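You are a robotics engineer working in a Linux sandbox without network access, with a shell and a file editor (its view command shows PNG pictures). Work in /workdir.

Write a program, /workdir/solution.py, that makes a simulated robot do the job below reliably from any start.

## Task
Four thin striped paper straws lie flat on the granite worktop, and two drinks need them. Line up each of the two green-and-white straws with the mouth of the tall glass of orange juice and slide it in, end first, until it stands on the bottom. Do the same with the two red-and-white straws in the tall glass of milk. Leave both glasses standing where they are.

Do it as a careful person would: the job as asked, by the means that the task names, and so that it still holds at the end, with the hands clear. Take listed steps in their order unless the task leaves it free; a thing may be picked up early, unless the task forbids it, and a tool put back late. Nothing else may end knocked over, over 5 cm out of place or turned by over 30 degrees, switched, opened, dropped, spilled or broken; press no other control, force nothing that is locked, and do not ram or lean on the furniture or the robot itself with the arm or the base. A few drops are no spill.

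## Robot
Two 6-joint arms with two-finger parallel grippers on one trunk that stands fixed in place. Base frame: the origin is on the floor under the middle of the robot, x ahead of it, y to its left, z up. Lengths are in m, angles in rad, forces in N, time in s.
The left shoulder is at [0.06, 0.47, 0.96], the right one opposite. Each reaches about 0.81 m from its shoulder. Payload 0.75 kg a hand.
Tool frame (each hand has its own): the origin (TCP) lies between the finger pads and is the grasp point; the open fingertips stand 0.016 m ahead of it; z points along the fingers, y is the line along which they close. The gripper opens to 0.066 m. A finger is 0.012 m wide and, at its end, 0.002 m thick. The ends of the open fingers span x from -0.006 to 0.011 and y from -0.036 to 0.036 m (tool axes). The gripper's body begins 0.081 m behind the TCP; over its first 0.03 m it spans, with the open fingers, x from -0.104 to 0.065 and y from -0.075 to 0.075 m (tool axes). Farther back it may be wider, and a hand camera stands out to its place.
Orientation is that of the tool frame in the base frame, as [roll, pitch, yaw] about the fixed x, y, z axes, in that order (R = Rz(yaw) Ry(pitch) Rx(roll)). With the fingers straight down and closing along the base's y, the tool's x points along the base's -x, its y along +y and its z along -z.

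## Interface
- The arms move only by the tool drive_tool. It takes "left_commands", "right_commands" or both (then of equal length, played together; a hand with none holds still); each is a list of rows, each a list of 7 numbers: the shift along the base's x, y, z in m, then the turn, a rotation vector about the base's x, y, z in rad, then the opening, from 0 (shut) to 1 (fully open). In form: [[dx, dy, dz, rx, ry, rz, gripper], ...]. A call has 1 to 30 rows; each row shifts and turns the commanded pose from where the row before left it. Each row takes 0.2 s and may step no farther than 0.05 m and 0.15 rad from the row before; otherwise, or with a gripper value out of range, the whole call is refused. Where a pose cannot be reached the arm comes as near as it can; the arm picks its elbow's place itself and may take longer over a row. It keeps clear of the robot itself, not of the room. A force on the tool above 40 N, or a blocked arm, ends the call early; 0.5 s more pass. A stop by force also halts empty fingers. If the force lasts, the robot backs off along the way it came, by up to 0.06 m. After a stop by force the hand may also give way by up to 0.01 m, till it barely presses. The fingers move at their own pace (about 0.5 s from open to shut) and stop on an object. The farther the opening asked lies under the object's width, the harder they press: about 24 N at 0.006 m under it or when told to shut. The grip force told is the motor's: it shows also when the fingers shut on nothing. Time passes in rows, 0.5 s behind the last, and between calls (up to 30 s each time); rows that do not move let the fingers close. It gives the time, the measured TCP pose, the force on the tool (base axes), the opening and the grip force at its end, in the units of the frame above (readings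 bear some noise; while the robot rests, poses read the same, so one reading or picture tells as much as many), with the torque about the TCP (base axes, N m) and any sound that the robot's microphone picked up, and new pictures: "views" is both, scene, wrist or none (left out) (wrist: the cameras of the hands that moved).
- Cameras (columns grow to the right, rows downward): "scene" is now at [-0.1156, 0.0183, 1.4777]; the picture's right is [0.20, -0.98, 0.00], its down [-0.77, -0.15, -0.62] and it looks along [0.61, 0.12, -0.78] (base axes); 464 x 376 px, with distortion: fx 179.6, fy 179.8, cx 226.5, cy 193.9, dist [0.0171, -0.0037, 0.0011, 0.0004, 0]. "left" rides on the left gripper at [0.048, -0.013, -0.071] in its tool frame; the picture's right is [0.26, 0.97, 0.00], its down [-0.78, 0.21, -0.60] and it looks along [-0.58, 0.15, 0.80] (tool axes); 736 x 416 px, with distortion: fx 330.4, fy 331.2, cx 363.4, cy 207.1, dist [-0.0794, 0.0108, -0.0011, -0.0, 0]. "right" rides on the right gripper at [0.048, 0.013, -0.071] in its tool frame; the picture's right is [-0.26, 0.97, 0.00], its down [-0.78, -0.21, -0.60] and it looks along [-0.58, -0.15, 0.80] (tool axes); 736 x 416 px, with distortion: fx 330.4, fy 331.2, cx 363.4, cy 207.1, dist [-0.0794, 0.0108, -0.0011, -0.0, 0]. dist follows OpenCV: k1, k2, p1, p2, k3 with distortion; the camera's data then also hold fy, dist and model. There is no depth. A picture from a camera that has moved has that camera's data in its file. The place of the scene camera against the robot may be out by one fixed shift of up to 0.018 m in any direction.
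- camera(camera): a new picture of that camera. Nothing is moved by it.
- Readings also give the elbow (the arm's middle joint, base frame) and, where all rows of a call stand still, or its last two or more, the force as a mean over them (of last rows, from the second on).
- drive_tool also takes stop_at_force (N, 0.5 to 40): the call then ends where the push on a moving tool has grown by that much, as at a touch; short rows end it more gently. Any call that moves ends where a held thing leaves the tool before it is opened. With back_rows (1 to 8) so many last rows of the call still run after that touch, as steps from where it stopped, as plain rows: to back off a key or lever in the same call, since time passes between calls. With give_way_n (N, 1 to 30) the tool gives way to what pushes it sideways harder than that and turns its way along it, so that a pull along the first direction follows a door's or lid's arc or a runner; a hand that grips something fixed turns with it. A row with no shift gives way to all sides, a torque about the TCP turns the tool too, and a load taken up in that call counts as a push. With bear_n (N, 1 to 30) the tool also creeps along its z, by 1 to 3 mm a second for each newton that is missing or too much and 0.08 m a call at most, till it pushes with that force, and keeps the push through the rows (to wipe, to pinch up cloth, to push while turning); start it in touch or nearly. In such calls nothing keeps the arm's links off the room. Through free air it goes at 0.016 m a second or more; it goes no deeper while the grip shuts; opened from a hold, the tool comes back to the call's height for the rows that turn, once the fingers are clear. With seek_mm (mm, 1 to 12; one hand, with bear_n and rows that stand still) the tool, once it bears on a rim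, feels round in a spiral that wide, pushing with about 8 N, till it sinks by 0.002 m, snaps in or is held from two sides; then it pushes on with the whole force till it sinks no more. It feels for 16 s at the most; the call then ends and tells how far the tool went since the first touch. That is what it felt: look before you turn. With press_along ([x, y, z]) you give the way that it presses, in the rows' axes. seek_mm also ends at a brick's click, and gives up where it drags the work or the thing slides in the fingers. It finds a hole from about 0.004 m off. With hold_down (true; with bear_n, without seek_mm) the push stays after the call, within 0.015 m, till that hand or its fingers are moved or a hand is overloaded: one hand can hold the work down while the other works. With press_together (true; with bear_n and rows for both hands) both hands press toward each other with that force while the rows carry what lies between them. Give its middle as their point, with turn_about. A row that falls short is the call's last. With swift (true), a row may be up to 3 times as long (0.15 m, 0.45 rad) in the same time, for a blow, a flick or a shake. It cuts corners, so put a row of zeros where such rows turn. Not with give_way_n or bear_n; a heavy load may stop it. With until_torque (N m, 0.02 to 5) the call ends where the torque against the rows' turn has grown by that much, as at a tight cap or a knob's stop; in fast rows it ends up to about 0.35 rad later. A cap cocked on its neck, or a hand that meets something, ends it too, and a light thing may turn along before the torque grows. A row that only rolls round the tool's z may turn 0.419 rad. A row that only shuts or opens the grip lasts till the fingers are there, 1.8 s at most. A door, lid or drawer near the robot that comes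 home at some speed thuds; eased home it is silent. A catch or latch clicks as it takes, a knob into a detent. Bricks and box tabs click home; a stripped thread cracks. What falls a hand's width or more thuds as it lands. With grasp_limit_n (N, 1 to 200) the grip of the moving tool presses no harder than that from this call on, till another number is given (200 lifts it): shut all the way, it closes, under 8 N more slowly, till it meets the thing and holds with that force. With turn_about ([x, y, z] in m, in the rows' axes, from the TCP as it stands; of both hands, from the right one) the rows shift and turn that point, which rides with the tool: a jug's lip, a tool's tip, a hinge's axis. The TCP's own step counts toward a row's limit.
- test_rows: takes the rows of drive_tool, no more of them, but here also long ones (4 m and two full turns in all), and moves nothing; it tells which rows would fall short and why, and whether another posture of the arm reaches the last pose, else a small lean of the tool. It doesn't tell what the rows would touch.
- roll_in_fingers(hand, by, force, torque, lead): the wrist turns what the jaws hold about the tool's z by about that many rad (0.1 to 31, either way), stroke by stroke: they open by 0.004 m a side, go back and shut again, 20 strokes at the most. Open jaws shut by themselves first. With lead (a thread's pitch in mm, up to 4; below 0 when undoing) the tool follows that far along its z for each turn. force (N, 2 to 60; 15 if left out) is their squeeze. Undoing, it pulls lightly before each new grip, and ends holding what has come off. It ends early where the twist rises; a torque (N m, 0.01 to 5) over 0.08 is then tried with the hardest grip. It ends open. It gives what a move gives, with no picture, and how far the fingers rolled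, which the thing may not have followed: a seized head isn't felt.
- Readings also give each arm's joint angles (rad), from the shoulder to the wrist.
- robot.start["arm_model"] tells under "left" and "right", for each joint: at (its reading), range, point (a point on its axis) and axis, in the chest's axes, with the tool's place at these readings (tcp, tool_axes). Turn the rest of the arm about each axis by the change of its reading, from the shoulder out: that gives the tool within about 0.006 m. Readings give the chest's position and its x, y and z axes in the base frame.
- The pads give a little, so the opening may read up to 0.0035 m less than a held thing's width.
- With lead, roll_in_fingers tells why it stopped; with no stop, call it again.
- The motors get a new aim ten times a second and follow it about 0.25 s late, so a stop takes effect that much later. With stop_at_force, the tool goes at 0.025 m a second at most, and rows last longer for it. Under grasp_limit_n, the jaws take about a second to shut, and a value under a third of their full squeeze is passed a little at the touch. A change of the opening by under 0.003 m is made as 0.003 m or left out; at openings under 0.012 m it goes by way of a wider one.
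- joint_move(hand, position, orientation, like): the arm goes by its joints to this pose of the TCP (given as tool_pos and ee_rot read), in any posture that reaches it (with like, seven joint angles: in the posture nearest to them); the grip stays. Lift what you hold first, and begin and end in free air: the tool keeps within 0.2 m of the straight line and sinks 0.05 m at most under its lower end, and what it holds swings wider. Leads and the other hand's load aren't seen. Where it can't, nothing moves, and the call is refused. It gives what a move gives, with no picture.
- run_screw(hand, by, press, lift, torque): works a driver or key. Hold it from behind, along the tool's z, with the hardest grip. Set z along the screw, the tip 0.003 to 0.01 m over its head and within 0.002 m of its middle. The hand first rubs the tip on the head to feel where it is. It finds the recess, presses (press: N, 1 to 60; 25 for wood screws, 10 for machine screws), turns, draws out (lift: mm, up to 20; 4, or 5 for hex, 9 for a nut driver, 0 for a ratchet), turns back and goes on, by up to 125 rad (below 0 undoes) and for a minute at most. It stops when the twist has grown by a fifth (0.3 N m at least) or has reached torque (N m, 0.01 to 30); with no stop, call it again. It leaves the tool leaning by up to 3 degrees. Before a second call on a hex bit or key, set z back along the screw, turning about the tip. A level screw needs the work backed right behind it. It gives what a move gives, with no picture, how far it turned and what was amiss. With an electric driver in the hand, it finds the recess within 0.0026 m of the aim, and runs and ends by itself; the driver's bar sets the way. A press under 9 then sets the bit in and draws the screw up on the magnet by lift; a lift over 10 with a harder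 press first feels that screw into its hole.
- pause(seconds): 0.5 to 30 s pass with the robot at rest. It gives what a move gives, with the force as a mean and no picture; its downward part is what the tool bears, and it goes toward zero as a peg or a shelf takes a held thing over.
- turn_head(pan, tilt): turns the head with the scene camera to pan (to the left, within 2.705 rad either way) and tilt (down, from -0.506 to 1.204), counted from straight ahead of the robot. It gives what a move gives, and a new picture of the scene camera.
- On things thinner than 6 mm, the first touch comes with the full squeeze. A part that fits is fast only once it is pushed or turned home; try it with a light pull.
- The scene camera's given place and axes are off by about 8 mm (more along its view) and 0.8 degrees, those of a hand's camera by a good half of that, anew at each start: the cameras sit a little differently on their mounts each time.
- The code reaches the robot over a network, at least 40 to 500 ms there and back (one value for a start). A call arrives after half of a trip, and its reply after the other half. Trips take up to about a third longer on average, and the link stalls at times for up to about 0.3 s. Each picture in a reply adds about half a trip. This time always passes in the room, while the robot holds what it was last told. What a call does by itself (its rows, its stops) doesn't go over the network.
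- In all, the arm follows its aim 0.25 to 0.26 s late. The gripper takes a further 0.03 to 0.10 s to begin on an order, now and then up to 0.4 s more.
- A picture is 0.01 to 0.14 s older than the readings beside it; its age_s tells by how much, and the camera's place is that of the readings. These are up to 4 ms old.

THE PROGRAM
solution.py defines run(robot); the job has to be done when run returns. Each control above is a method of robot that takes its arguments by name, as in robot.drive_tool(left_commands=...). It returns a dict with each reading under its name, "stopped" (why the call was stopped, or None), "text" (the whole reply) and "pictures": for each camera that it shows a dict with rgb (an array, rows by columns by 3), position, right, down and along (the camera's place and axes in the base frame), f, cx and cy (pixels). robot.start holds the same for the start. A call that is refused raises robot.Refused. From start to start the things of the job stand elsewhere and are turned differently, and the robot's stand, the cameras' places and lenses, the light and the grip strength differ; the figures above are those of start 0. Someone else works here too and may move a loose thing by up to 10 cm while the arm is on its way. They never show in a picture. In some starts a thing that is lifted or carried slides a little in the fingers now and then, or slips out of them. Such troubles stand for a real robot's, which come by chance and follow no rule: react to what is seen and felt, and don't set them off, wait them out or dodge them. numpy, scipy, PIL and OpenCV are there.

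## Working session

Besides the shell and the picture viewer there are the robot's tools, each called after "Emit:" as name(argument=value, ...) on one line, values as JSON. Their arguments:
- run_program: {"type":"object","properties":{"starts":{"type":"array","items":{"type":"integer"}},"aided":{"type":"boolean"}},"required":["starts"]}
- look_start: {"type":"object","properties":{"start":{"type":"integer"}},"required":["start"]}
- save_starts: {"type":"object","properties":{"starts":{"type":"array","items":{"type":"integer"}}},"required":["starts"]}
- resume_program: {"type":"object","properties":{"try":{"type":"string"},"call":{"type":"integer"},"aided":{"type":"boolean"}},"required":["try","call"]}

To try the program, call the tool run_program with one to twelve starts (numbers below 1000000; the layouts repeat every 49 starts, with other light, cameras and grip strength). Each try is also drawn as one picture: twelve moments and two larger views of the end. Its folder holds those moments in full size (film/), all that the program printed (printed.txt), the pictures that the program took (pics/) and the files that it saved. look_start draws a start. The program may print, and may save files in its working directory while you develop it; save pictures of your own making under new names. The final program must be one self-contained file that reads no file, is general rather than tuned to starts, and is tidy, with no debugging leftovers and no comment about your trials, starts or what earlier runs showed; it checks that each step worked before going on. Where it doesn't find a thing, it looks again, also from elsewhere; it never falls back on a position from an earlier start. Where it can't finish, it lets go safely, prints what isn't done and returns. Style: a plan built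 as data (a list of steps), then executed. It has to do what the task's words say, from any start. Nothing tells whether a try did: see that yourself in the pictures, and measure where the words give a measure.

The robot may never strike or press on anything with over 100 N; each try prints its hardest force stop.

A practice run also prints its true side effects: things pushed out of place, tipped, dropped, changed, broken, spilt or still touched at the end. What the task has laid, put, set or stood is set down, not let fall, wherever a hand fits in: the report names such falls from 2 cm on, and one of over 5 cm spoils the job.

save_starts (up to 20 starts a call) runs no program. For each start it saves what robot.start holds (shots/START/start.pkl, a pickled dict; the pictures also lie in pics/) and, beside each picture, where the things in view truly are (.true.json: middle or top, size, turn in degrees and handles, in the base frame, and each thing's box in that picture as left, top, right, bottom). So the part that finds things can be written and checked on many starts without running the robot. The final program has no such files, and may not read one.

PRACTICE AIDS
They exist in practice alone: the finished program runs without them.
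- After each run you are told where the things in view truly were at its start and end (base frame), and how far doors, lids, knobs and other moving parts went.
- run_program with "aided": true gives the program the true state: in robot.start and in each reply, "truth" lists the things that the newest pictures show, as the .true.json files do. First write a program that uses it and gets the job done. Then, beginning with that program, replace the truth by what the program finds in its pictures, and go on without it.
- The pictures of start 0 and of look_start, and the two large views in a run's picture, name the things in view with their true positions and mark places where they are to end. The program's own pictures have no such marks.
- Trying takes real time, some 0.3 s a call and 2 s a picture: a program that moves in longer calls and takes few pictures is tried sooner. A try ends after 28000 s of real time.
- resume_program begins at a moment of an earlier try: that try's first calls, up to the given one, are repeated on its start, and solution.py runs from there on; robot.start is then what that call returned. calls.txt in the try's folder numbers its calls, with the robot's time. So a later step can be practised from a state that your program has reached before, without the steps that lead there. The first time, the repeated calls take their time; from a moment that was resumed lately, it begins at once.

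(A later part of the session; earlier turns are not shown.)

```bash
cd /workdir && cat build.sh && wc -l src/*.py && cat src/f_job.py
```

```text
#!/bin/sh
cd /workdir; cat src/*.py > solution.py; [ "$1" = final ] || cat dev/hook.py >> solution.py; python -m py_compile solution.py && wc -l solution.py
  142 src/a_geometry.py
   81 src/b_arm.py
  276 src/c_views.py
  216 src/d_find.py
  307 src/e_plan.py
  521 src/f_job.py
 1543 total


# ---------------------------------------------------------------- doing the job

# Joint readings of the left arm; the right one mirrors them.
PARK = np.array([0.19, -0.52, 1.57, 0.0, 2.05, 0.19])
SURVEY = np.array([[-0.40, -0.37, 1.50, 0, 1.96, -0.35], [-0.82, 0.29, 0.81, 0, 1.89, 0.10],
                   [-0.74, 0.35, 0.65, 0, 1.74, -1.70], [-0.27, -0.17, 1.36, 0, 1.31, 2.70],
                   [-0.70, 0.39, 0.63, 0, 1.27, 2.40]])
# A firm grip flattens a paper straw, and a force limit acts too late on so thin a thing.
# Near shut, the fingers can aim only at twice their last opening less whole steps, and they
# squeeze fully if they rest on a thing wider than asked.  So a little more than their aim is
# asked, again and again, till that aim lies just under the straw's width.
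NEAR_OPENING, PINCH_WIDTH, AIM_STEP, PINCH_TRIES = 0.013, 0.0055, 0.002, 45
HOLDING_FORCE, DRAG_FORCE, FAINT_FORCE, GRIP_STIFFNESS = 1.0, 1.2, 0.5, 3800.0
# Shoulder and elbow begin to follow only once their reading lies this far over their command.
LAG_FORWARD = np.array([np.inf, 0.008, 0.005, np.inf, np.inf, np.inf])
LAG_BACKWARD = np.array([-np.inf, 0.037, 0.012, -np.inf, -np.inf, -np.inf])
ATTEMPTS = 7


def mirrored(joints, arm):
    side = SIDE[arm.hand]
    return joints * [side, 1, 1, side, 1, side]


def glass_outline(mouth, radius=GLASS_RADIUS):
    ring = radius * heading(np.arange(6) * np.pi / 3)
    return np.concatenate([mouth + ring, mouth + ring[::2] + (BOTTOM + 0.02 - RIM) * UP])


class Job:
    """The steps of the plan, and the moves and looks that they are made of."""

    def __init__(self, robot):
        self.robot = robot
        self.arms = [Arm(hand, robot.start) for hand in SIDE]
        self.scene = Scene(self.arms)
        self.worker, self.watcher = self.arms
        self.load_colour = None
        self.way = None
        self.trail = []  # the poses passed on the way down into a glass
        self.used_eyes = []  # where the present stage has looked from
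        self.swings = itertools.cycle([0.0, 0.2, 0.1])
        self.counted = dict.fromkeys(DRINKS, 0)

    # -- moves

    def move(self, arm, control, **arguments):
        """One call that moves this arm; anything but its plain end is trouble."""
        try:
            reply = getattr(self.robot, control)(**arguments)
            for each in self.arms:
                each.update(reply)
            fault = reply["stopped"] or ("out of reach" if "out of reach" in reply["text"] else None)
        except self.robot.Refused as refusal:
            fault = "refused, %s" % refusal
        if fault:
            arm.sent, arm.anchored = arm.read_joints, False
            raise Trouble("the %s arm stopped: %s" % (arm.hand, fault))

    def anchor(self, arm):
        """Command the arm to where it is, so that its command is known exactly."""
        arm.sent, arm.anchored = np.clip(arm.read_joints, JOINT_LOW, JOINT_HIGH), True
        position, axes, _, _ = forward(arm.hand, arm.sent)
        with contextlib.suppress(Trouble):
            self.move(arm, "joint_move", hand=arm.hand, position=position.tolist(),
                      orientation=Rotation.from_matrix(axes).as_euler("xyz").tolist(),
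                      like=np.insert(arm.sent, 2, 0).tolist())

    def send(self, arm, nodes, opening=None):
        """Command these joint readings one after the other; the tool goes straight between them."""
        arm.asked_opening = arm.asked_opening if opening is None else opening
        grip = float(min(arm.asked_opening / FULL_OPENING, 1.0))
        nodes = np.clip(nodes, JOINT_LOW - 0.04, JOINT_HIGH + 0.04)
        positions, axes, _, _ = forward(arm.hand, np.vstack([arm.sent, nodes]))
        rows = []
        for shift, spin in zip(np.diff(positions, axis=0), turn_between(axes[:-1], axes[1:])):
            count = int(max(np.linalg.norm(shift) / 0.04, np.linalg.norm(spin) / 0.13)) + 1
            rows += [(np.r_[shift, spin] / count).tolist() + [grip]] * count
        for first in range(0, len(rows), 30):
            self.move(arm, "drive_tool", **{arm.hand + "_commands": rows[first:first + 30]})
        arm.sent = nodes[-1]

    def grip(self, arm, opening):
        self.send(arm, [arm.sent], opening)

    def sweep(self, arm, nodes, opening=None):
        """Move evenly through these joint readings, in free air."""
        if not arm.anchored:
            self.anchor(arm)
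        between = []
        for last, node in zip([arm.sent, *nodes], nodes):
            positions, axes, _, _ = forward(arm.hand, along([last, node], 41))
            length = np.linalg.norm(np.diff(positions, axis=0), axis=1).max() * 40
            angle = np.linalg.norm(turn_between(axes[:-1], axes[1:]), axis=1).max() * 40
            count = int(max(length / 0.039, angle / 0.128, np.abs(node - last).max() / 0.2)) + 1
            between.extend(along([last, node], count + 1)[1:])
        self.send(arm, between, opening)

    def travel(self, arm, joints, opening=None):
        """Go to these true joint angles by a free way."""
        arm.asked_opening = arm.asked_opening if opening is None else opening
        self.sweep(arm, self.scene.route(arm, joints) - arm.errors[:6])

    def park(self, arm):
        joints = mirrored(PARK, arm) + arm.errors[:6]
        if np.abs(arm.joints - joints).max() > 0.2:
            self.travel(arm, joints, FULL_OPENING if arm.load is None else None)

    def nudge(self, arm, position, axes, lowering=False):
        """Move the command by what the tool lacks to this true pose, which makes up for its sag.

        First the play is taken up, within which friction keeps a joint from following.
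        """
        lack, lag = arm.lack(position, axes), arm.read_joints - arm.sent
        lag = np.where(lack > 0.003, np.minimum(lag, LAG_FORWARD), lag)
        if not lowering:
            lag = np.where(lack < -0.003, np.maximum(lag, LAG_BACKWARD), lag)
        taut = arm.read_joints - lag
        self.send(arm, [taut, taut + lack] if np.abs(taut - arm.sent).max() > 0.005 else [taut + lack])

    def settle(self, arm, position, axes, tries=3):
        """Nudge until the fingertips, or the free end of a held straw, are where they belong."""
        point = GRIP if arm.load is None else arm.load[1]
        for _ in range(tries):
            now, now_axes = arm.pose()
            miss = position + axes @ point - now - now_axes @ point
            if np.hypot(*miss[:2]) < 0.002 and abs(miss[2]) < 0.008:
                break
            self.nudge(arm, position, axes)

    def rise(self, arm, height):
        """Bring the fingertips straight up to this height over the worktop."""
        position, axes = arm.pose()
        self.nudge(arm, np.r_[position[:2], TOP + FINGERTIP + height], axes)

    def feel_down(self, arm, position, axes, depth=0.01):
        """Lower the tool till it bears on something or is `depth` past this pose, then ease off.

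        Gives the height over the pose at which it stopped.
        """
        height, followed, stalls = arm.pose()[0][2] - position[2], None, 0
        for _ in range(20):
            self.nudge(arm, position + (height - 0.0035) * UP, axes, lowering=True)
            last, height = height, arm.pose()[0][2] - position[2]
            stalls = stalls + 1 if last - height < 0.0012 else 0
            if followed is None or stalls == 0 or height > last + 0.002:
                followed = arm.sent
            if height < -depth:
                return height
            if stalls >= (2 if height < 0.008 else 3):
                self.send(arm, [followed])
                return height
        raise Trouble("the %s hand does not come down" % arm.hand)

    def lower_to_top(self, arm, position, axes):
        self.settle(arm, position + 0.012 * approach(axes), axes)
        if self.feel_down(arm, position, axes) > 0.01:
            raise Trouble("the fingers met something over the worktop")

    def feels_straw(self, arm):
        for _ in range(3):
            if arm.squeeze > FAINT_FORCE:
                return True
            self.grip(arm, arm.asked_opening)
        return False

    def ease_off(self, arm):
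        """Take the weight off the fingertips, till they no longer drag on the worktop."""
        for _ in range(6):
            if arm.squeeze < DRAG_FORCE:
                return
            position, axes, _, _ = forward(arm.hand, arm.sent)
            self.send(arm, [inverse(arm.hand, position + 0.003 * UP, axes)])

    def close_on_straw(self, arm):
        """Square the straw between the fingers without pressing it, then press it lightly."""
        width, squared = PINCH_WIDTH, False
        self.ease_off(arm)
        for count in range(PINCH_TRIES):
            narrowest = width - 0.001 if squared else width + 0.0002
            aim = narrowest + (2 * arm.opening - narrowest) % AIM_STEP
            with contextlib.suppress(Trouble):  # A grip that grazes the straw is told as a loss.
                self.grip(arm, max(aim + 0.0008, width))
            squared = squared or arm.opening < width + 0.00085
            if arm.opening > width + 0.00035:
                self.ease_off(arm)
            elif arm.squeeze > HOLDING_FORCE and arm.opening - arm.squeeze / GRIP_STIFFNESS < width - 0.0002:
                return
            elif arm.squeeze < FAINT_FORCE and arm.opening < width - 0.00055:
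                width = arm.opening + 0.0001  # The straw is thinner than thought, or not there.
                if width < 0.0042:
                    break
            self.grip(arm, NEAR_OPENING + 0.001 * (count % 3))
        raise Trouble("the fingers missed the straw")

    # -- looks

    def picture(self, arm):
        picture = self.robot.camera(camera=arm.hand)["pictures"][arm.hand]
        view = View(arm, picture, self.scene.other(arm))
        if self.scene.worktop:
            self.scene.worktop.add(view)
        return view

    def look_at(self, arm, points, other_poses=()):
        """A picture of these points, from a place that this stage has not used yet."""
        self.travel(arm, self.scene.viewpoint(arm, points, other_poses, self.used_eyes), FULL_OPENING)
        view = self.picture(arm)
        self.used_eyes = self.used_eyes[-2:] + [view.eye]
        return view

    def look_around(self):
        """Pictures of the whole worktop from both hands, from other places each time."""
        views, shift = [], next(self.swings) * np.array([1, -0.3, 0, 0, 0, -1])
        for arm in self.arms:
            self.park(self.scene.other(arm))
            for joints in SURVEY + shift:
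                self.travel(arm, mirrored(joints, arm) + arm.errors[:6], FULL_OPENING)
                views.append(self.picture(arm))
        return views

    def note_lying(self, views, colour):
        """Bring the list of lying straws up to date with these views."""
        straws = []
        for straw in self.scene.lying[colour]:
            refined = refine_lying(views, colour, straw)
            if refined is not None or straw_shown(views, colour, straw)[1] < 0.25:
                straws.append(straw if refined is None else refined)
        self.scene.lying[colour] = []
        for straw in straws + find_lying(views, colour):
            if not any(same_straw(straw, known) for known in self.scene.lying[colour]):
                self.scene.lying[colour].append(straw)

    def note_glass(self, views, drink):
        """Bring a glass's place up to date; gives how far it has shifted, or None if it is not seen."""
        mouth = find_glass(views, drink, self.scene.glasses[drink])
        if mouth is None:
            return None
        shift, self.scene.glasses[drink] = mouth - self.scene.glasses[drink], mouth
        self.scene.standing[drink] = [ends + shift for ends in self.scene.standing[drink]]
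        return shift

    def note_standing(self, views, colour):
        drink, most = DRINKS[colour], 2 - len(self.scene.lying[colour])
        straws = find_standing(views, colour, self.scene.glasses[drink], most)
        self.counted[colour] = len(straws)
        # Straws that were put in but are not seen now are still kept clear of.
        unseen = self.scene.standing[drink] if len(straws) < most else []
        self.scene.standing[drink] = straws + unseen[:2]

    def held_straw(self):
        position, axes = self.worker.pose()
        return position + self.worker.load @ axes.T

    def find_load(self, seen, above=0.0):
        """The straw in the worker's fingers, by the watcher's view and the worker's own, or None."""
        views = [seen, self.picture(self.worker)]
        return find_held(views, self.load_colour, self.worker.pose(), self.worker.load, above)

    def measure_load(self, seen):
        """Bring the straw's place in the fingers up to date; gives how far it has shifted."""
        load = self.find_load(seen, OVER_DRINK)
        if load is None:
            raise Trouble("the straw is not seen in the fingers")
        shift, self.worker.load = np.abs(load - self.worker.load).max(), load
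        return shift

    def holds_straw(self):
        """Tell by the squeeze or, where that is too faint, by a look."""
        arm = self.worker
        if arm.load is not None and not self.feels_straw(arm):
            arm.load = self.find_load(self.look_at(self.watcher, along(self.held_straw(), 9)))
        return arm.load is not None

    def sight_straw(self, grasp, position, axes, straw):
        """Correct a grasp's pose, and the straw's ends, by a picture from close over them."""
        view = self.picture(grasp.arm)
        seen = refine_lying([view], self.load_colour, straw)
        if seen is None or distance_to_segment(along(seen, 9)[1:-1], straw).max() > 0.008:
            self.note_lying([view], self.load_colour)
            raise Trouble("the straw is not where it was")
        swing = about(2, np.cross(unit(straw[1] - straw[0]), unit(seen[1] - seen[0]))[2])
        return seen[0] + swing @ (position - straw[0]), swing @ axes, seen

    # -- steps

    def unfold(self):
        for arm in self.arms:
            park = mirrored(PARK, arm)
            self.sweep(arm, [np.r_[arm.joints[0], park[1:5], arm.joints[5]], park], FULL_OPENING)

    def survey(self):
        self.scene.worktop = None
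        views = self.look_around()
        self.scene.worktop = Worktop(self.arms, views)
        glasses = {drink: find_glass(views, drink) for drink in DRINKS.values()}
        if any(mouth is None for mouth in glasses.values()):
            raise Trouble("a glass was not found")
        self.scene.glasses = glasses
        self.scene.lying = {colour: find_lying(views, colour) for colour in DRINKS}

    def inspect_glass(self, colour):
        if self.worker.load is not None:
            return
        mouth = self.scene.glasses[DRINKS[colour]]
        points = np.r_[glass_outline(mouth), glass_outline(mouth + 0.06 * UP, 0.05)[:6]]
        views = [self.look_at(arm, points) for arm in self.arms]
        self.note_glass(views, DRINKS[colour])
        self.note_standing(views, colour)

    def take_stock(self, colour):
        """Search for a straw that is neither lying, nor held, nor standing where it was seen."""
        def missing():
            return 2 - len(self.scene.lying[colour]) - self.counted[colour] - (self.worker.load is not None)

        if missing() > 0 and self.worker.load is None:
            self.inspect_glass(colour)
            if missing() > 0:
                views = self.look_around()
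                for each, drink in DRINKS.items():
                    self.note_glass(views, drink)
                    self.note_lying(views, each)

    def pick_up(self, colour):
        if self.worker.load is not None:
            if self.load_colour == colour:
                return
            self.lay_down()
        scene, straws = self.scene, self.scene.lying[colour]
        if not straws:
            raise Trouble("no %s straw was found on the worktop" % colour)
        self.withdraw()
        grasp = scene.best_grasp(straws, DRINKS[colour], self.arms)
        if grasp is not None:
            self.pinch(grasp, colour)
            return
        grasps = [grasp for arm in self.arms for straw in straws
                  for grasp in scene.grasps(arm, straw, (0.03, 0.06, 0.09))]
        if not grasps:
            raise Trouble("no %s straw is within reach" % colour)
        self.pinch(min(grasps, key=lambda grasp: grasp.cost), colour)
        self.lay_down()
        raise Trouble("the straw first had to be laid within better reach")

    def pinch(self, grasp, colour):
        arm, scene = grasp.arm, self.scene
        self.worker, self.watcher, self.load_colour = arm, scene.other(arm), colour
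        (position, axes), straw = grasp.pose, grasp.straw
        scene.failed_pinches.append(position)
        self.travel(arm, arm.solve(position + HOVER * approach(axes), axes), LOOK_OPENING)
        for height in (HOVER, 0.025):
            self.settle(arm, position + height * approach(axes), axes, 2)
            position, axes, straw = self.sight_straw(grasp, position, axes, straw)
        arm.asked_opening = PINCH_OPENING
        # Of leaning fingers only the lower one can push the straw, so it is set down nearer to it.
        position = position + 0.009 * axes[2, 1] * axes[:, 1]
        self.lower_to_top(arm, position, axes)
        self.grip(arm, NEAR_OPENING)
        if abs(axes[2, 1]) > 0.1:
            self.feel_down(arm, position, axes)  # Closing has lifted the lower one of leaning fingers.
        self.close_on_straw(arm)
        self.rise(arm, 0.025)
        if not self.feels_straw(arm):
            self.feel_down(arm, position, axes)  # It may hang on faintly, and is not to fall.
            raise Trouble("the straw did not come up with the fingers")
        arm.load = grasp.load
        scene.lying[colour] = [each for each in scene.lying[colour] if each is not grasp.straw]
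        scene.failed_pinches.pop()
        self.rise(arm, HOVER + 0.01)

    def lay_down(self):
        arm, colour = self.worker, self.load_colour
        self.park(self.watcher)
        position, axes = self.scene.resting_place(arm, arm.load, DRINKS[colour])
        self.travel(arm, arm.solve(position + HOVER * UP, axes))
        self.settle(arm, position + 0.03 * UP, axes)
        self.lower_to_top(arm, position, axes)
        self.scene.lying[colour].append(position + arm.load @ axes.T)
        self.grip(arm, LOOK_OPENING)
        arm.load = None
        self.rise(arm, HOVER + 0.01)
        self.note_lying([self.picture(arm)], colour)

    def line_up(self, colour):
        arm, scene, drink = self.worker, self.scene, DRINKS[colour]
        self.park(self.watcher)
        way = self.way = scene.insertion(arm, arm.load, drink)
        if way is None:
            self.lay_down()
            raise Trouble("the straw does not go in as it was held")
        self.travel(arm, arm.solve(*way.pose(arm.load, 0.0)))
        self.settle(arm, *way.pose(arm.load, 0.0))
        points = np.r_[glass_outline(scene.glasses[drink]), along(self.held_straw(), 7)[2:],
                       way.feet[1] + np.outer([0.08, 0.11, 0.14], unit(way.leans[1]))]
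        ahead = [arm.solve(*way.pose(arm.load, 1.0)), arm.solve(*way.retreat(arm.load))]
        seen = self.look_at(self.watcher, points, ahead)
        shift, slip = self.note_glass([seen], drink), self.measure_load(seen)
        if shift is None:
            self.note_glass([self.look_at(self.watcher, glass_outline(scene.glasses[drink], 0.12))], drink)
        if shift is None or np.linalg.norm(shift) > 0.01:
            raise Trouble("the glass of %s is not where it was" % drink)
        if slip > 0.02:
            raise Trouble("the straw has shifted in the fingers")
        way.feet += shift
        self.settle(arm, *way.pose(arm.load, 0.0))

    def descend(self, shares):
        for share in shares:
            self.trail.append(self.worker.pose())
            self.settle(self.worker, *self.way.pose(self.worker.load, share), 2)

    def foot_in_glass(self, drink):
        return np.linalg.norm((self.held_straw()[1] - self.scene.glasses[drink])[:2]) < BORE_RADIUS + 0.002

    def enter(self, colour):
        self.descend((0.1, 0.25))
        seen = self.picture(self.watcher)
        shift, slip = self.note_glass([seen], DRINKS[colour]), self.measure_load(seen)
        if slip > 0.02 or (shift is not None and np.linalg.norm(shift) > 0.01):
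            raise Trouble("the straw or the glass has shifted")
        if not self.foot_in_glass(DRINKS[colour]):
            raise Trouble("the straw has missed the mouth")

    def slide_down(self, colour):
        arm = self.worker
        self.descend((0.45, 0.65, 0.82, 0.93))
        with contextlib.suppress(Trouble):  # On the bottom the straw may slide in the fingers.
            self.feel_down(arm, *self.way.pose(arm.load, 1.0), depth=0.0)
        self.measure_load(self.picture(self.watcher))
        if self.held_straw()[1, 2] > BOTTOM + 0.014:
            raise Trouble("the straw stopped short of the bottom")

    def let_go(self, colour):
        arm = self.worker
        self.scene.standing[DRINKS[colour]].append(self.held_straw()[::-1])
        position, axes = arm.pose()
        self.send(arm, [arm.sent] * 3, RELEASE_OPENING)
        arm.load, self.trail = None, []
        self.nudge(arm, position + self.way.withdrawal, axes)
        self.grip(arm, FULL_OPENING)

    def check_standing(self, colour, count):
        self.note_standing([self.picture(arm) for arm in self.arms], colour)
        if self.counted[colour] < count:
            raise Trouble("the straw is not seen standing in the glass")

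    def withdraw(self):
        for arm in (self.worker, self.watcher):
            self.park(arm)

    # -- after trouble

    def recover(self):
        """Bring the working hand back into free air, and find out whether it has its straw."""
        arm = self.worker
        while self.trail:
            self.settle(arm, *self.trail.pop(), 1 if self.trail else 3)
        if arm.pose()[0][2] < TOP + HOVER:
            if arm.load is None:
                self.grip(arm, PINCH_OPENING)
            self.rise(arm, HOVER + 0.01)
        self.holds_straw()

    def give_up(self):
        if self.worker.load is not None:
            self.lay_down()

    def attempt(self, name, action, *arguments):
        """Do one step; tells whether it worked."""
        try:
            getattr(self, action)(*arguments)
        except Trouble as trouble:
            print("%s: %s" % (name, trouble))
            return False
        return True

    def carry_out(self, stage):
        """Do a stage's steps, from the first one again after trouble; tells whether it is done."""
        self.used_eyes = []
        for _ in range(ATTEMPTS):
            for step in stage.steps:
                if not self.attempt(stage.name, *step):
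                    break
                if step is stage.steps[-1] or (stage.count and self.counted[stage.colour] >= stage.count):
                    return True
            self.attempt(stage.name, "recover")
        self.attempt(stage.name, "give_up")
        return False


@dataclass
class Stage:
    """Steps to be done in order; they end early once `count` straws of `colour` stand in their glass."""
    name: str
    steps: list
    colour: str = None
    count: int = 0


def build_plan():
    def straw_steps(colour, count):
        actions = ("take_stock", "pick_up", "line_up", "enter", "slide_down", "let_go")
        return [(action, colour) for action in actions] + [("check_standing", colour, count)]

    plan = [Stage("raise the hands", [("unfold",)]), Stage("survey the worktop", [("survey",)])]
    plan += [Stage("stand %s straw %d in the %s" % (colour, count, drink),
                   straw_steps(colour, count), colour, count)
             for colour, drink in DRINKS.items() for count in (1, 2)]
    plan += [Stage("see both %s straws in the %s" % (colour, drink),
                   [("inspect_glass", colour)] + straw_steps(colour, 2), colour, 2)
             for colour, drink in DRINKS.items()]
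    return plan + [Stage("take the hands clear", [("withdraw",)])]


def run(robot):
    job = Job(robot)
    for stage in build_plan():
        if (stage.count and not job.scene.glasses) or not job.carry_out(stage):
            print("not done:", stage.name)
```

```bash
cd /workdir && ./build.sh && cat src/e_plan.py && cat dev/hook.py
```

```text
1610 solution.py


# ---------------------------------------------------------------- choosing the moves

LOOK_OPENING, PINCH_OPENING, RELEASE_OPENING = 0.036, 0.026, 0.018
HOVER, ENTRY_HEIGHT = 0.06, 0.03


def shortfall(value, wanted):
    """Cost that is zero from `wanted` upward and one at zero."""
    return (np.maximum(wanted - value, 0) / wanted) ** 2


def frame(first, second):
    """Axes whose first is `first` and whose second is as near to `second` as can be."""
    third = unit(np.cross(first, second))
    return np.stack(np.broadcast_arrays(first, np.cross(third, first), third), -1)


def holding_pose(load, far_end, axis, pointing):
    """Tool pose that puts the held straw's free end at `far_end`, its gripped end toward `axis`."""
    axes = frame(axis, pointing) @ frame(unit(load[0] - load[1]), UP).T
    return far_end - axes @ load[1], axes


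def approach(axes):
    """The direction nearest to straight up along which a straw stays midway between the fingers."""
    return unit(UP - axes[..., 2:, 1] * axes[..., 1])


@dataclass
class Grasp:
    arm: Arm
    straw: np.ndarray
    pose: tuple
    load: np.ndarray
    cost: float


@dataclass
class Insertion:
    """The way of the straw's foot from over the mouth to the bottom, and how it leans."""
    feet: np.ndarray
    leans: np.ndarray
    pointing: np.ndarray
    cost: float = 0.0

    def pose(self, load, share):
        foot, lean = (ends[0] + share * (ends[1] - ends[0]) for ends in (self.feet, self.leans))
        return holding_pose(load, foot, unit(lean), self.pointing)

    @property
    def withdrawal(self):
        return 0.06 * UP - 0.04 * self.pointing

    def retreat(self, load):
        position, axes = self.pose(load, 1.0)
        return position + self.withdrawal, axes


class Scene:
    """Where the things are, and which moves fit between them."""

    def __init__(self, arms):
        self.arms = arms
        self.worktop = None
        self.glasses = {}
        self.lying = {colour: [] for colour in DRINKS}
        self.standing = {drink: [] for drink in DRINKS.values()}
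        self.failed_pinches = []

    def other(self, arm):
        return next(other for other in self.arms if other is not arm)

    def gaps(self, arm, joints, opening, load=None, other_poses=()):
        """Clearance of the arm from known things, from the other arm, from clutter and from the top."""
        centres, radii = arm.balls(joints, opening)
        hand = len(hand_balls(opening))
        if load is not None:
            position, axes = arm.pose(joints)
            straw = position[..., None, :] + along(load, 9) @ np.swapaxes(axes, -1, -2)
            centres, radii = np.concatenate([straw, centres], -2), np.r_[[0.005] * 9, radii]
            hand += 9
        height = centres[..., 2]
        things = np.ones(height.shape) if self.glasses else height - RIM
        for mouth in self.glasses.values():
            aside = np.linalg.norm(centres[..., :2] - mouth[:2], axis=-1) - GLASS_RADIUS
            things = np.minimum(things, np.hypot(np.maximum(aside, 0), np.maximum(height - RIM, 0)))
        for straw in itertools.chain(*self.standing.values()):
            things = np.minimum(things, distance_to_segment(centres, straw) - STRAW_RADIUS)

        robot = np.ones(height.shape)
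        robot[..., :hand] = np.hypot(np.maximum(centres[..., :hand, 0] - 0.13, 0),
                                     np.maximum(height[..., :hand] - 1.05, 0))
        other = self.other(arm)
        for other_joints in [other.joints, *other_poses]:
            tip, axes, elbow, wrist = forward(other.hand, other_joints)
            body = tip - 0.1 * axes[:, 2]
            for ends, radius in (((elbow, wrist), 0.05), ((wrist, tip), 0.05),
                                 ((body - 0.05 * axes[:, 0], body + 0.001 * axes[:, 0]), 0.085)):
                robot = np.minimum(robot, distance_to_segment(centres, ends) - radius)

        room = map_lookup(self.worktop.to_clutter, centres) if self.worktop else 0
        clutter = np.hypot(room, np.maximum(height - TOP - CLUTTER_HEIGHT, 0))
        return [(gap - radii).min(-1) for gap in (things, robot, clutter, height - TOP)]

    @staticmethod
    def strain(arm, joints):
        """Cost of joints near their limits; prohibitive beyond them."""
        read = joints - arm.errors[:6]
        margin = np.minimum(read - JOINT_LOW, JOINT_HIGH - read)
        near = shortfall(margin, np.array([0.2, 0.05, 0.3, 0.2, 0.15, 0.15])).sum(-1)
        return np.minimum(near, 20) + 100 * (margin.min(-1) < 0)

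    def route(self, arm, goal):
        """Joint angles to pass on the way to the goal, ending with it."""
        start, opening = arm.joints, max(arm.opening, arm.asked_opening)
        shares = np.linspace(0, 1, 37)
        blend = np.maximum(1 - np.abs(3 * shares[:, None] - np.arange(4)), 0)
        straight = along([start, goal], 4)

        def nodes(detour):
            return straight + np.pad(detour.reshape(-1, 2, 6), ((0, 0), (1, 1), (0, 0)))

        def clearance(joints):
            things, robot, clutter, top = self.gaps(arm, joints, opening, arm.load)
            return np.minimum(np.minimum(things, robot - 0.01), top), clutter

        def stretch(joints):
            """With the elbow nearly straight, friction in the joints reads as a great force."""
            return shortfall(joints[..., 2] - JOINT_LOW[2], 0.4)

        def score(detour):
            joints = blend @ nodes(detour)
            firm, clutter = clearance(joints)
            steps = np.linalg.norm(np.diff(joints, axis=1) * [1, 1, 0.7, 0.3, 0.4, 0.2], axis=-1)
            risk = 30 * shortfall(firm, 0.05) + 6 * shortfall(clutter, 0.03) + 3 * stretch(joints)
            off_range = ~arm.reaches(nodes(detour)[:, 1:3]).all(-1)
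            return -((steps * (1 + risk[:, 1:] + risk[:, :-1])).sum(-1) + 100 * off_range)

        detour = np.zeros(12)
        ends = clearance(np.array([start, goal]))[0]
        firm, clutter = clearance(blend @ straight)
        if (firm.min() < min(0.05, ends.min() - 0.001) or clutter.min() < min(0.02, *clutter[[0, -1]])
                or stretch(straight[1:3]).max() > 0.1):
            spread = np.tile([0.2, 0.25, 0.2, 0.3, 0.3, 0.5], 2)
            detour = best_fit(score, np.vstack([detour, scatter(detour, spread, 200),
                                                scatter(detour, spread / 3, 100)]), 8)
        if clearance(blend @ nodes(detour)[0])[0].min() < min(0.012, ends.min() - 0.004):
            raise Trouble("there is no free way for the %s arm" % arm.hand)
        return nodes(detour)[0, 1:]

    def pinch_cost(self, arm, position, axes, straw):
        """Cost of lowering the open fingers to these poses and of raising them again."""
        back = HOVER * approach(axes)
        joints = arm.solve(position + np.array([0 * back, back / 2, back, 0 * back + HOVER * UP]), axes)
        things, robot, clutter, _ = self.gaps(arm, joints, PINCH_OPENING)
        cost = self.strain(arm, joints) + 8 * shortfall(things, 0.035) + 2 * shortfall(clutter, 0.02)
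        cost = (cost + 100 * ((things < 0.008) | (robot < 0.01))).max(0)
        for failed in self.failed_pinches:
            cost = cost + 3 * (np.linalg.norm(position - failed, axis=-1) < 0.02)
        for other in itertools.chain(*self.lying.values()):
            if other is not straw:
                for aside in (-0.5, 0, 0.5):
                    finger = position + axes @ (GRIP + [0, aside * PINCH_OPENING, 0])
                    cost = cost + 10 * shortfall(distance_to_segment(finger, other), 0.018)
        return cost

    def grasps(self, arm, straw, stubs=(0.02, 0.027)):
        """The ways to pinch a lying straw, `stubs` from an end, the cheapest first."""
        end, stub, pitch, roll = (grid.ravel() for grid in np.meshgrid(
            [0, 1], stubs, np.radians([0, -10, 10, -20, 20, -30, 30]),
            np.radians([0, -8, 8, -15, 15, -22, 22])))
        axis = unit(straw[1 - end] - straw[end])
        axes = frame(-axis, -UP) @ about(0, roll - np.pi / 2) @ about(1, -pitch)
        position = straw[end] + stub[:, None] * axis - axes @ GRIP
        cost = (self.pinch_cost(arm, position, axes, straw) + (pitch / 0.35) ** 2 + (roll / 0.2) ** 2
                + 0.5 * (stub != stubs[0]))
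        return [Grasp(arm, straw, (position[i], axes[i]),
                      (straw[[end[i], 1 - end[i]]] - position[i]) @ axes[i], cost[i])
                for i in np.argsort(cost) if cost[i] < 100]

    def insertion(self, arm, load, drink):
        """The cheapest way to slide the held straw into the glass, or None."""
        mouth, others = self.glasses[drink], self.standing[drink]
        outward = np.arctan2(*(mouth - SHOULDER[arm.hand])[1::-1])
        shares = np.array([0, 0.18, 0.4, 0.6, 0.8, 1.0])[:, None, None]

        def build(choice):
            pointing = heading(outward + choice[..., 0])
            entry, crossing, seat = (choice[..., i:i + 1] * pointing
                                     + choice[..., i + 1:i + 2] * np.cross(UP, pointing)
                                     for i in (2, 4, 6))
            first, last = UP - choice[..., 1:2] * pointing, UP + (crossing - seat) / (RIM - BOTTOM)
            feet = np.array([mouth + entry + ENTRY_HEIGHT * first, mouth + seat + (BOTTOM - RIM) * UP])
            return Insertion(feet, np.array([first, last]), pointing)

        def cost(choice):
            way = build(choice)
            position, axes = way.pose(load, shares)
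            joints = arm.solve(np.concatenate([position, [way.retreat(load)[0]]]), axes[[*range(6), 5]])
            things, robot, clutter, _ = self.gaps(arm, joints, RELEASE_OPENING)
            total = (self.strain(arm, joints) + 8 * shortfall(things, 0.022) + shortfall(clutter, 0.02)
                     + 100 * ((things < 0.003) | (robot < 0.01))).max(0)
            total += 100 * (np.abs(np.diff(joints, axis=0)).max((0, 2)) > 0.8)
            foot, top = (position + axes @ end for end in load[::-1])
            to_rim = np.clip((RIM - foot[..., 2:]) / (top - foot)[..., 2:], 0, 1)
            for point, weight in ((foot, 4), (foot + to_rim * (top - foot), 6)):
                wall = BORE_RADIUS - STRAW_RADIUS - np.linalg.norm((point - mouth)[1:, :, :2], axis=-1)
                total += (weight * shortfall(wall, 0.022) + 100 * (wall < 0.004)).max(0)
            for other in others:
                apart = distance_to_segment(along([foot, top], 25), other).min((0, 1)) - 2 * STRAW_RADIUS
                total += 8 * shortfall(apart, 0.014)
                tipping = (way.leans[1] - UP) @ unit((other[1] - other[0]) * [1, 1, 0])
                total += 1.5 * np.minimum(shortfall(-tipping, 0.03), 4)
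            if not others:
                # The first straw is to tip away from the hand, which leaves room for the second.
                total += 1.5 * np.minimum(shortfall(choice[:, 4] - choice[:, 6], 0.012), 2)
            change = np.linalg.norm(way.leans[1] - way.leans[0], axis=-1)
            return total + 0.2 * choice[:, 0] ** 2 + 2 * choice[:, 1] ** 2 + 3 * change ** 2

        choice = best_fit(lambda choice: -cost(choice),
                          scatter(np.r_[0, 0.1, np.zeros(6)], [0.8, 0.15] + [0.007] * 6, 700), 12)
        way = build(choice)
        way.cost = cost(choice[None])[0]
        return way if way.cost < 100 else None

    def best_grasp(self, straws, drink, arms):
        """The grasp of one of these straws from which it goes best into the glass, or None."""
        best, lowest, known = None, 40.0, {}
        options = [grasp for arm in arms for straw in straws for grasp in self.grasps(arm, straw)
                   if np.linalg.norm(self.glasses[drink] - SHOULDER[arm.hand]) < 0.85]
        for grasp in sorted(options, key=lambda grasp: grasp.cost):
            if grasp.cost + 1 > lowest:
                break
            key = (grasp.arm, *np.round(grasp.load[1] / 0.004))
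            if key not in known:
                way = self.insertion(grasp.arm, grasp.load, drink)
                known[key] = way.cost if way else np.inf
            if grasp.cost + known[key] < lowest:
                best, lowest = grasp, grasp.cost + known[key]
        return best

    def resting_place(self, arm, load, drink):
        """Tool pose that lays the held straw on bare granite, where it can be taken for the glass."""
        x, y, yaw = (grid.ravel() for grid in np.meshgrid(
            np.arange(0.33, 0.6, 0.035), np.arange(-0.35, 0.36, 0.035), np.arange(16) * np.pi / 8))
        ends = lying_ends(x, y, yaw)
        points = along(np.swapaxes(ends, 0, 1), 9)
        room = map_lookup(self.worktop.room, points).min(0)
        for other in itertools.chain(*self.lying.values()):
            room = np.minimum(room, distance_to_segment(points, other).min(0))
        for mouth in self.glasses.values():
            room = np.minimum(room, np.linalg.norm((points - mouth)[..., :2], axis=-1).min(0) - 0.05)
        position, axes = holding_pose(load, ends[:, 1], -heading(yaw), -UP)
        cost = self.pinch_cost(arm, position, axes, None) + 20 * shortfall(room, 0.06) + 100 * (room < 0.01)
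        taker = min(self.arms, key=lambda one: np.linalg.norm(self.glasses[drink] - SHOULDER[one.hand]))
        reach = np.linalg.norm((ends - SHOULDER[taker.hand])[..., :2], axis=-1).min(1)
        best = np.argmin(cost + 60 * np.maximum(np.abs(reach - 0.42) - 0.08, 0))
        if cost[best] >= 100:
            raise Trouble("there is no place to lay the straw down")
        return position[best], axes[best]

    def viewpoint(self, arm, points, other_poses=(), avoid=()):
        """Joint angles from which the arm's camera sees these points well, away from `avoid`."""
        middle, (eye, eye_axes) = points.mean(0), arm.true_mount()
        free = np.float32(~arm.finger_mask(FULL_OPENING))
        free = cv2.erode(free, disc(3), borderValue=0)
        other = self.other(arm)
        balls = [other.balls(joints, other.opening) for joints in [other.joints, *other_poses[:1]]]
        balls += [(mouth + np.outer([-0.12, -0.08, -0.04, 0, 0.04], UP), [GLASS_RADIUS] * 5)
                  for mouth in self.glasses.values() if np.linalg.norm((mouth - middle)[:2]) > 0.05]
        blockers, sizes = (np.concatenate(part) for part in zip(*balls))
        inward = np.arctan2(*(middle - SHOULDER[arm.hand])[1::-1])

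        def build(choice):
            bearing, dip, distance, roll, tip = np.moveaxis(choice, -1, 0)
            sight = np.cos(dip)[..., None] * heading(inward + bearing) - np.sin(dip)[..., None] * UP
            camera = frame(sight, -UP)[..., [2, 1, 0]] * [-1, 1, 1] @ about(2, roll) @ about(0, tip)
            axes, place = camera @ eye_axes.T, middle - distance[..., None] * sight
            return arm.solve(place - axes @ eye, axes), place, camera

        def cost(choice):
            joints, place, camera = build(choice)
            sights = points - place[:, None]
            seen = sample(free, (arm.lens.pixels(sights @ camera) - 1.5) / 4)
            towards = blockers - place[:, None]
            ahead = np.clip(towards @ np.swapaxes(unit(sights), 1, 2), 0,
                            np.linalg.norm(sights, axis=-1)[:, None])
            seen *= ((towards ** 2).sum(-1)[..., None] - ahead ** 2 > sizes[:, None] ** 2).all(1)
            things, robot, clutter, top = self.gaps(arm, joints, FULL_OPENING, None, other_poses)
            total = 12 * (1 - seen.mean(-1)) + self.strain(arm, joints)
            for gap in (things, robot, clutter, top):
                total += 8 * shortfall(gap, 0.07) + 100 * (gap < 0.03)
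            for old in avoid:
                total += 6 * shortfall(np.linalg.norm(place - old, axis=-1), 0.2)
            if other.load is not None:
                # A held straw swings about the line along which the fingers close.
                total += 3 * shortfall(np.abs(unit(middle - place) @ other.pose()[1][:, 1]), 0.5)
            total += 3 * shortfall(place[:, 2] - RIM, 0.2) + 0.05 * np.abs(joints - arm.joints).sum(-1)
            return total + ((choice[:, 2] - 0.32) / 0.12) ** 2 + ((choice[:, 1] - 0.7) / 0.6) ** 2

        guesses = scatter(np.array([0, 0.7, 0.36, 0, 0]), [0.7, 0.25, 0.07, 2.0, 0.2], 1000)
        choice = best_fit(lambda choice: -cost(choice), guesses, 10)
        if cost(choice[None])[0] >= 100:
            raise Trouble("the %s camera finds no place to look from" % arm.hand)
        return build(choice)[0]


# ======== development hook ========
import pickle as _pk, traceback as _tb, time as _tm
_LOG=open('dev.txt','w');_EV=[];_ST={'t':0,'truth':None,'n':0}
def _w(*a):
    with np.printoptions(precision=4,suppress=True,linewidth=250): print('%6.1f'%_ST['t'],*a,file=_LOG,flush=True)
class _Robot:
    def __init__(s,r): s._r=r;s.start=r.start;s.Refused=r.Refused;s.keep('start',{},r.start)
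    def keep(s,name,kw,rep):
        d={k:v for k,v in rep.items() if k!='pictures'};d['pictures']={c:{k:v for k,v in p.items() if k!='rgb'} for c,p in (rep.get('pictures') or {}).items()}
        _EV.append((name,kw,d));_ST['t']=rep.get('t',_ST['t']);_ST['n']=len(_EV)-1
        if rep.get('truth'): _ST['truth']=rep['truth']
        tx=rep.get('text','')
        extra=[l for l in tx.split('\n') if not l.startswith(('t:','left','right','chest','head'))]
        extra+=[l for l in tx.split('\n') if 'out of reach' in l]
        if name in('drive_tool','joint_move') and (rep.get('stopped') or extra): _w('   REPLY',rep.get('stopped'),extra)
    def __getattr__(s,name):
        f=getattr(s._r,name)
        def g(**kw):
            rep=f(**kw);s.keep(name,kw,rep);return rep
        return g
def _wrap(owner,name,after=None,before=None):
    f=owner[name] if isinstance(owner,dict) else getattr(owner,name)
    def g(*a,**k):
        if before: before(*a,**k)
        r=f(*a,**k)
        if after: after(r,*a,**k)
        return r
    if isinstance(owner,dict): owner[name]=g
    else: setattr(owner,name,g)
def _sent(r,job,arm,poses,*a,**k):
    _CALLS.append(('send',[],(arm.hand,_ST['n'],len(poses),arm.anchored),{},(arm.sent,arm.read_joints,arm.pose()[0])))
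    p,R=arm.pose()
    _w('   #%d'%_ST['n'],arm.hand[0],'p',p,'lag',((forward(arm.hand,arm.read_joints)[0]-forward(arm.hand,arm.sent)[0])*1e3).round(1),((arm.read_joints-arm.sent)*1e3).round().astype(int),'F %.0f'%arm.upward_force,'op %.1f/%.1f/%.1f'%(arm.asked_opening*1e3,arm.opening*1e3,arm.squeeze),'' if arm.load is None else 'foot %s'%(p+R@arm.load[1]).round(4),'q',arm.joints.round(2))
_wrap(Job,'send',_sent)
def _nudged(r,job,arm,p,R,**k):
    pt=GRIP if arm.load is None else arm.load[1];n,A=arm.pose();_w('        miss',((n+A@pt-p-R@pt)*1e3).round(1),np.degrees(turn_between(R,A)).round(1))
_wrap(Job,'nudge',_nudged)
def _pic(v,job,arm):
    wt=job.scene.worktop;e,A=arm.camera(v.shot.read_joints)
    _w('   #%d PIC'%_ST['n'],arm.hand,'ties',wt and sum(t[0] is v.shot for t in wt.ties),'off',((v.eye-e)*1e3).round(1),np.degrees(turn_between(A,v.shot.axes)).round(2));v.n=_ST['n'];_LAST[:]=[v];_CALLS.append(('pic',_vs([v]),(),{},None))
    if wt:
        for t in _ST['truth'] or []:
            if t['name']=='paper straw' and (t['centre'][2]>.905): _w('        TRUE',t)
_wrap(Job,'picture',_pic)
for _n in [n for n in vars(Job) if n in 'survey pick_up pinch lay_down line_up enter slide_down let_go check_standing withdraw recover look_at park feel_down look_around inspect_glass give_up close_on_straw anchor'.split()]:
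    _wrap(Job,_n,(lambda n:lambda r,*a,**k:r is not None and n=='feel_down' and _w('  touch at',r))(_n),(lambda n:lambda job,*a,**k:_w(n.upper(),[x for x in a if isinstance(x,(str,int))]))(_n))
_wrap(Job,'survey',lambda r,job:_w(job.scene.glasses,job.scene.lying,[(np.degrees(a.errors[:6]).round(1),(a.errors[6:9]*1e3).round(1)) for a in job.arms]))
_CALLS=[];_LAST=[]
def _vs(views): return [(v.n,v.shot.arm.hand,v.eye,v.shot.axes,v.shot.arm.errors) for v in views]
def _rec(n):
    def after(r,views,*a,**k):
        _CALLS.append((n,_vs(views),a,k,r));_w('  ',n,[v.n for v in views],a[0],'->',None if r is None else np.array(r).round(4).tolist())
    return after
for _n in ('find_glass','find_held','find_standing','find_lying'): _wrap(globals(),_n,_rec(_n))
_wrap(Job,'sight_straw',lambda r,job,g,p,R,s:(_w('   sight',((r[2]-s)*1e3).round(1).tolist(),'shift',((r[0]-p)*1e3).round(1)),_CALLS.append(('sight',_vs(_LAST),(job.load_colour,s),{},r[2]))))
_wrap(Scene,'best_grasp',lambda g,*a,**k:_w('   grasp',g and (g.arm.hand,round(g.cost,2),g.pose[0],g.pose[1][:,2],g.load.round(4).tolist())))
_wrap(Job,'line_up',lambda r,job,*a:_w('   way cost',job.way.cost,'feet',(job.way.feet-job.scene.glasses[DRINKS[a[0]]]).round(4).tolist(),'leans',job.way.leans.round(2).tolist(),'pointing',job.way.pointing))
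_run=run;_print=print
def print(*a,**k):
    if 'file' not in k: _w('PRINT',*a)
    _print(*a,**k)
def run(robot):
    try: _run(_Robot(robot))
    except Exception: _w(_tb.format_exc());raise
    finally: _w('END cpu',_tm.process_time(),__import__('resource').getrusage(0)[:3]);_pk.dump((_EV,_CALLS),open('log.pkl','wb'))
```

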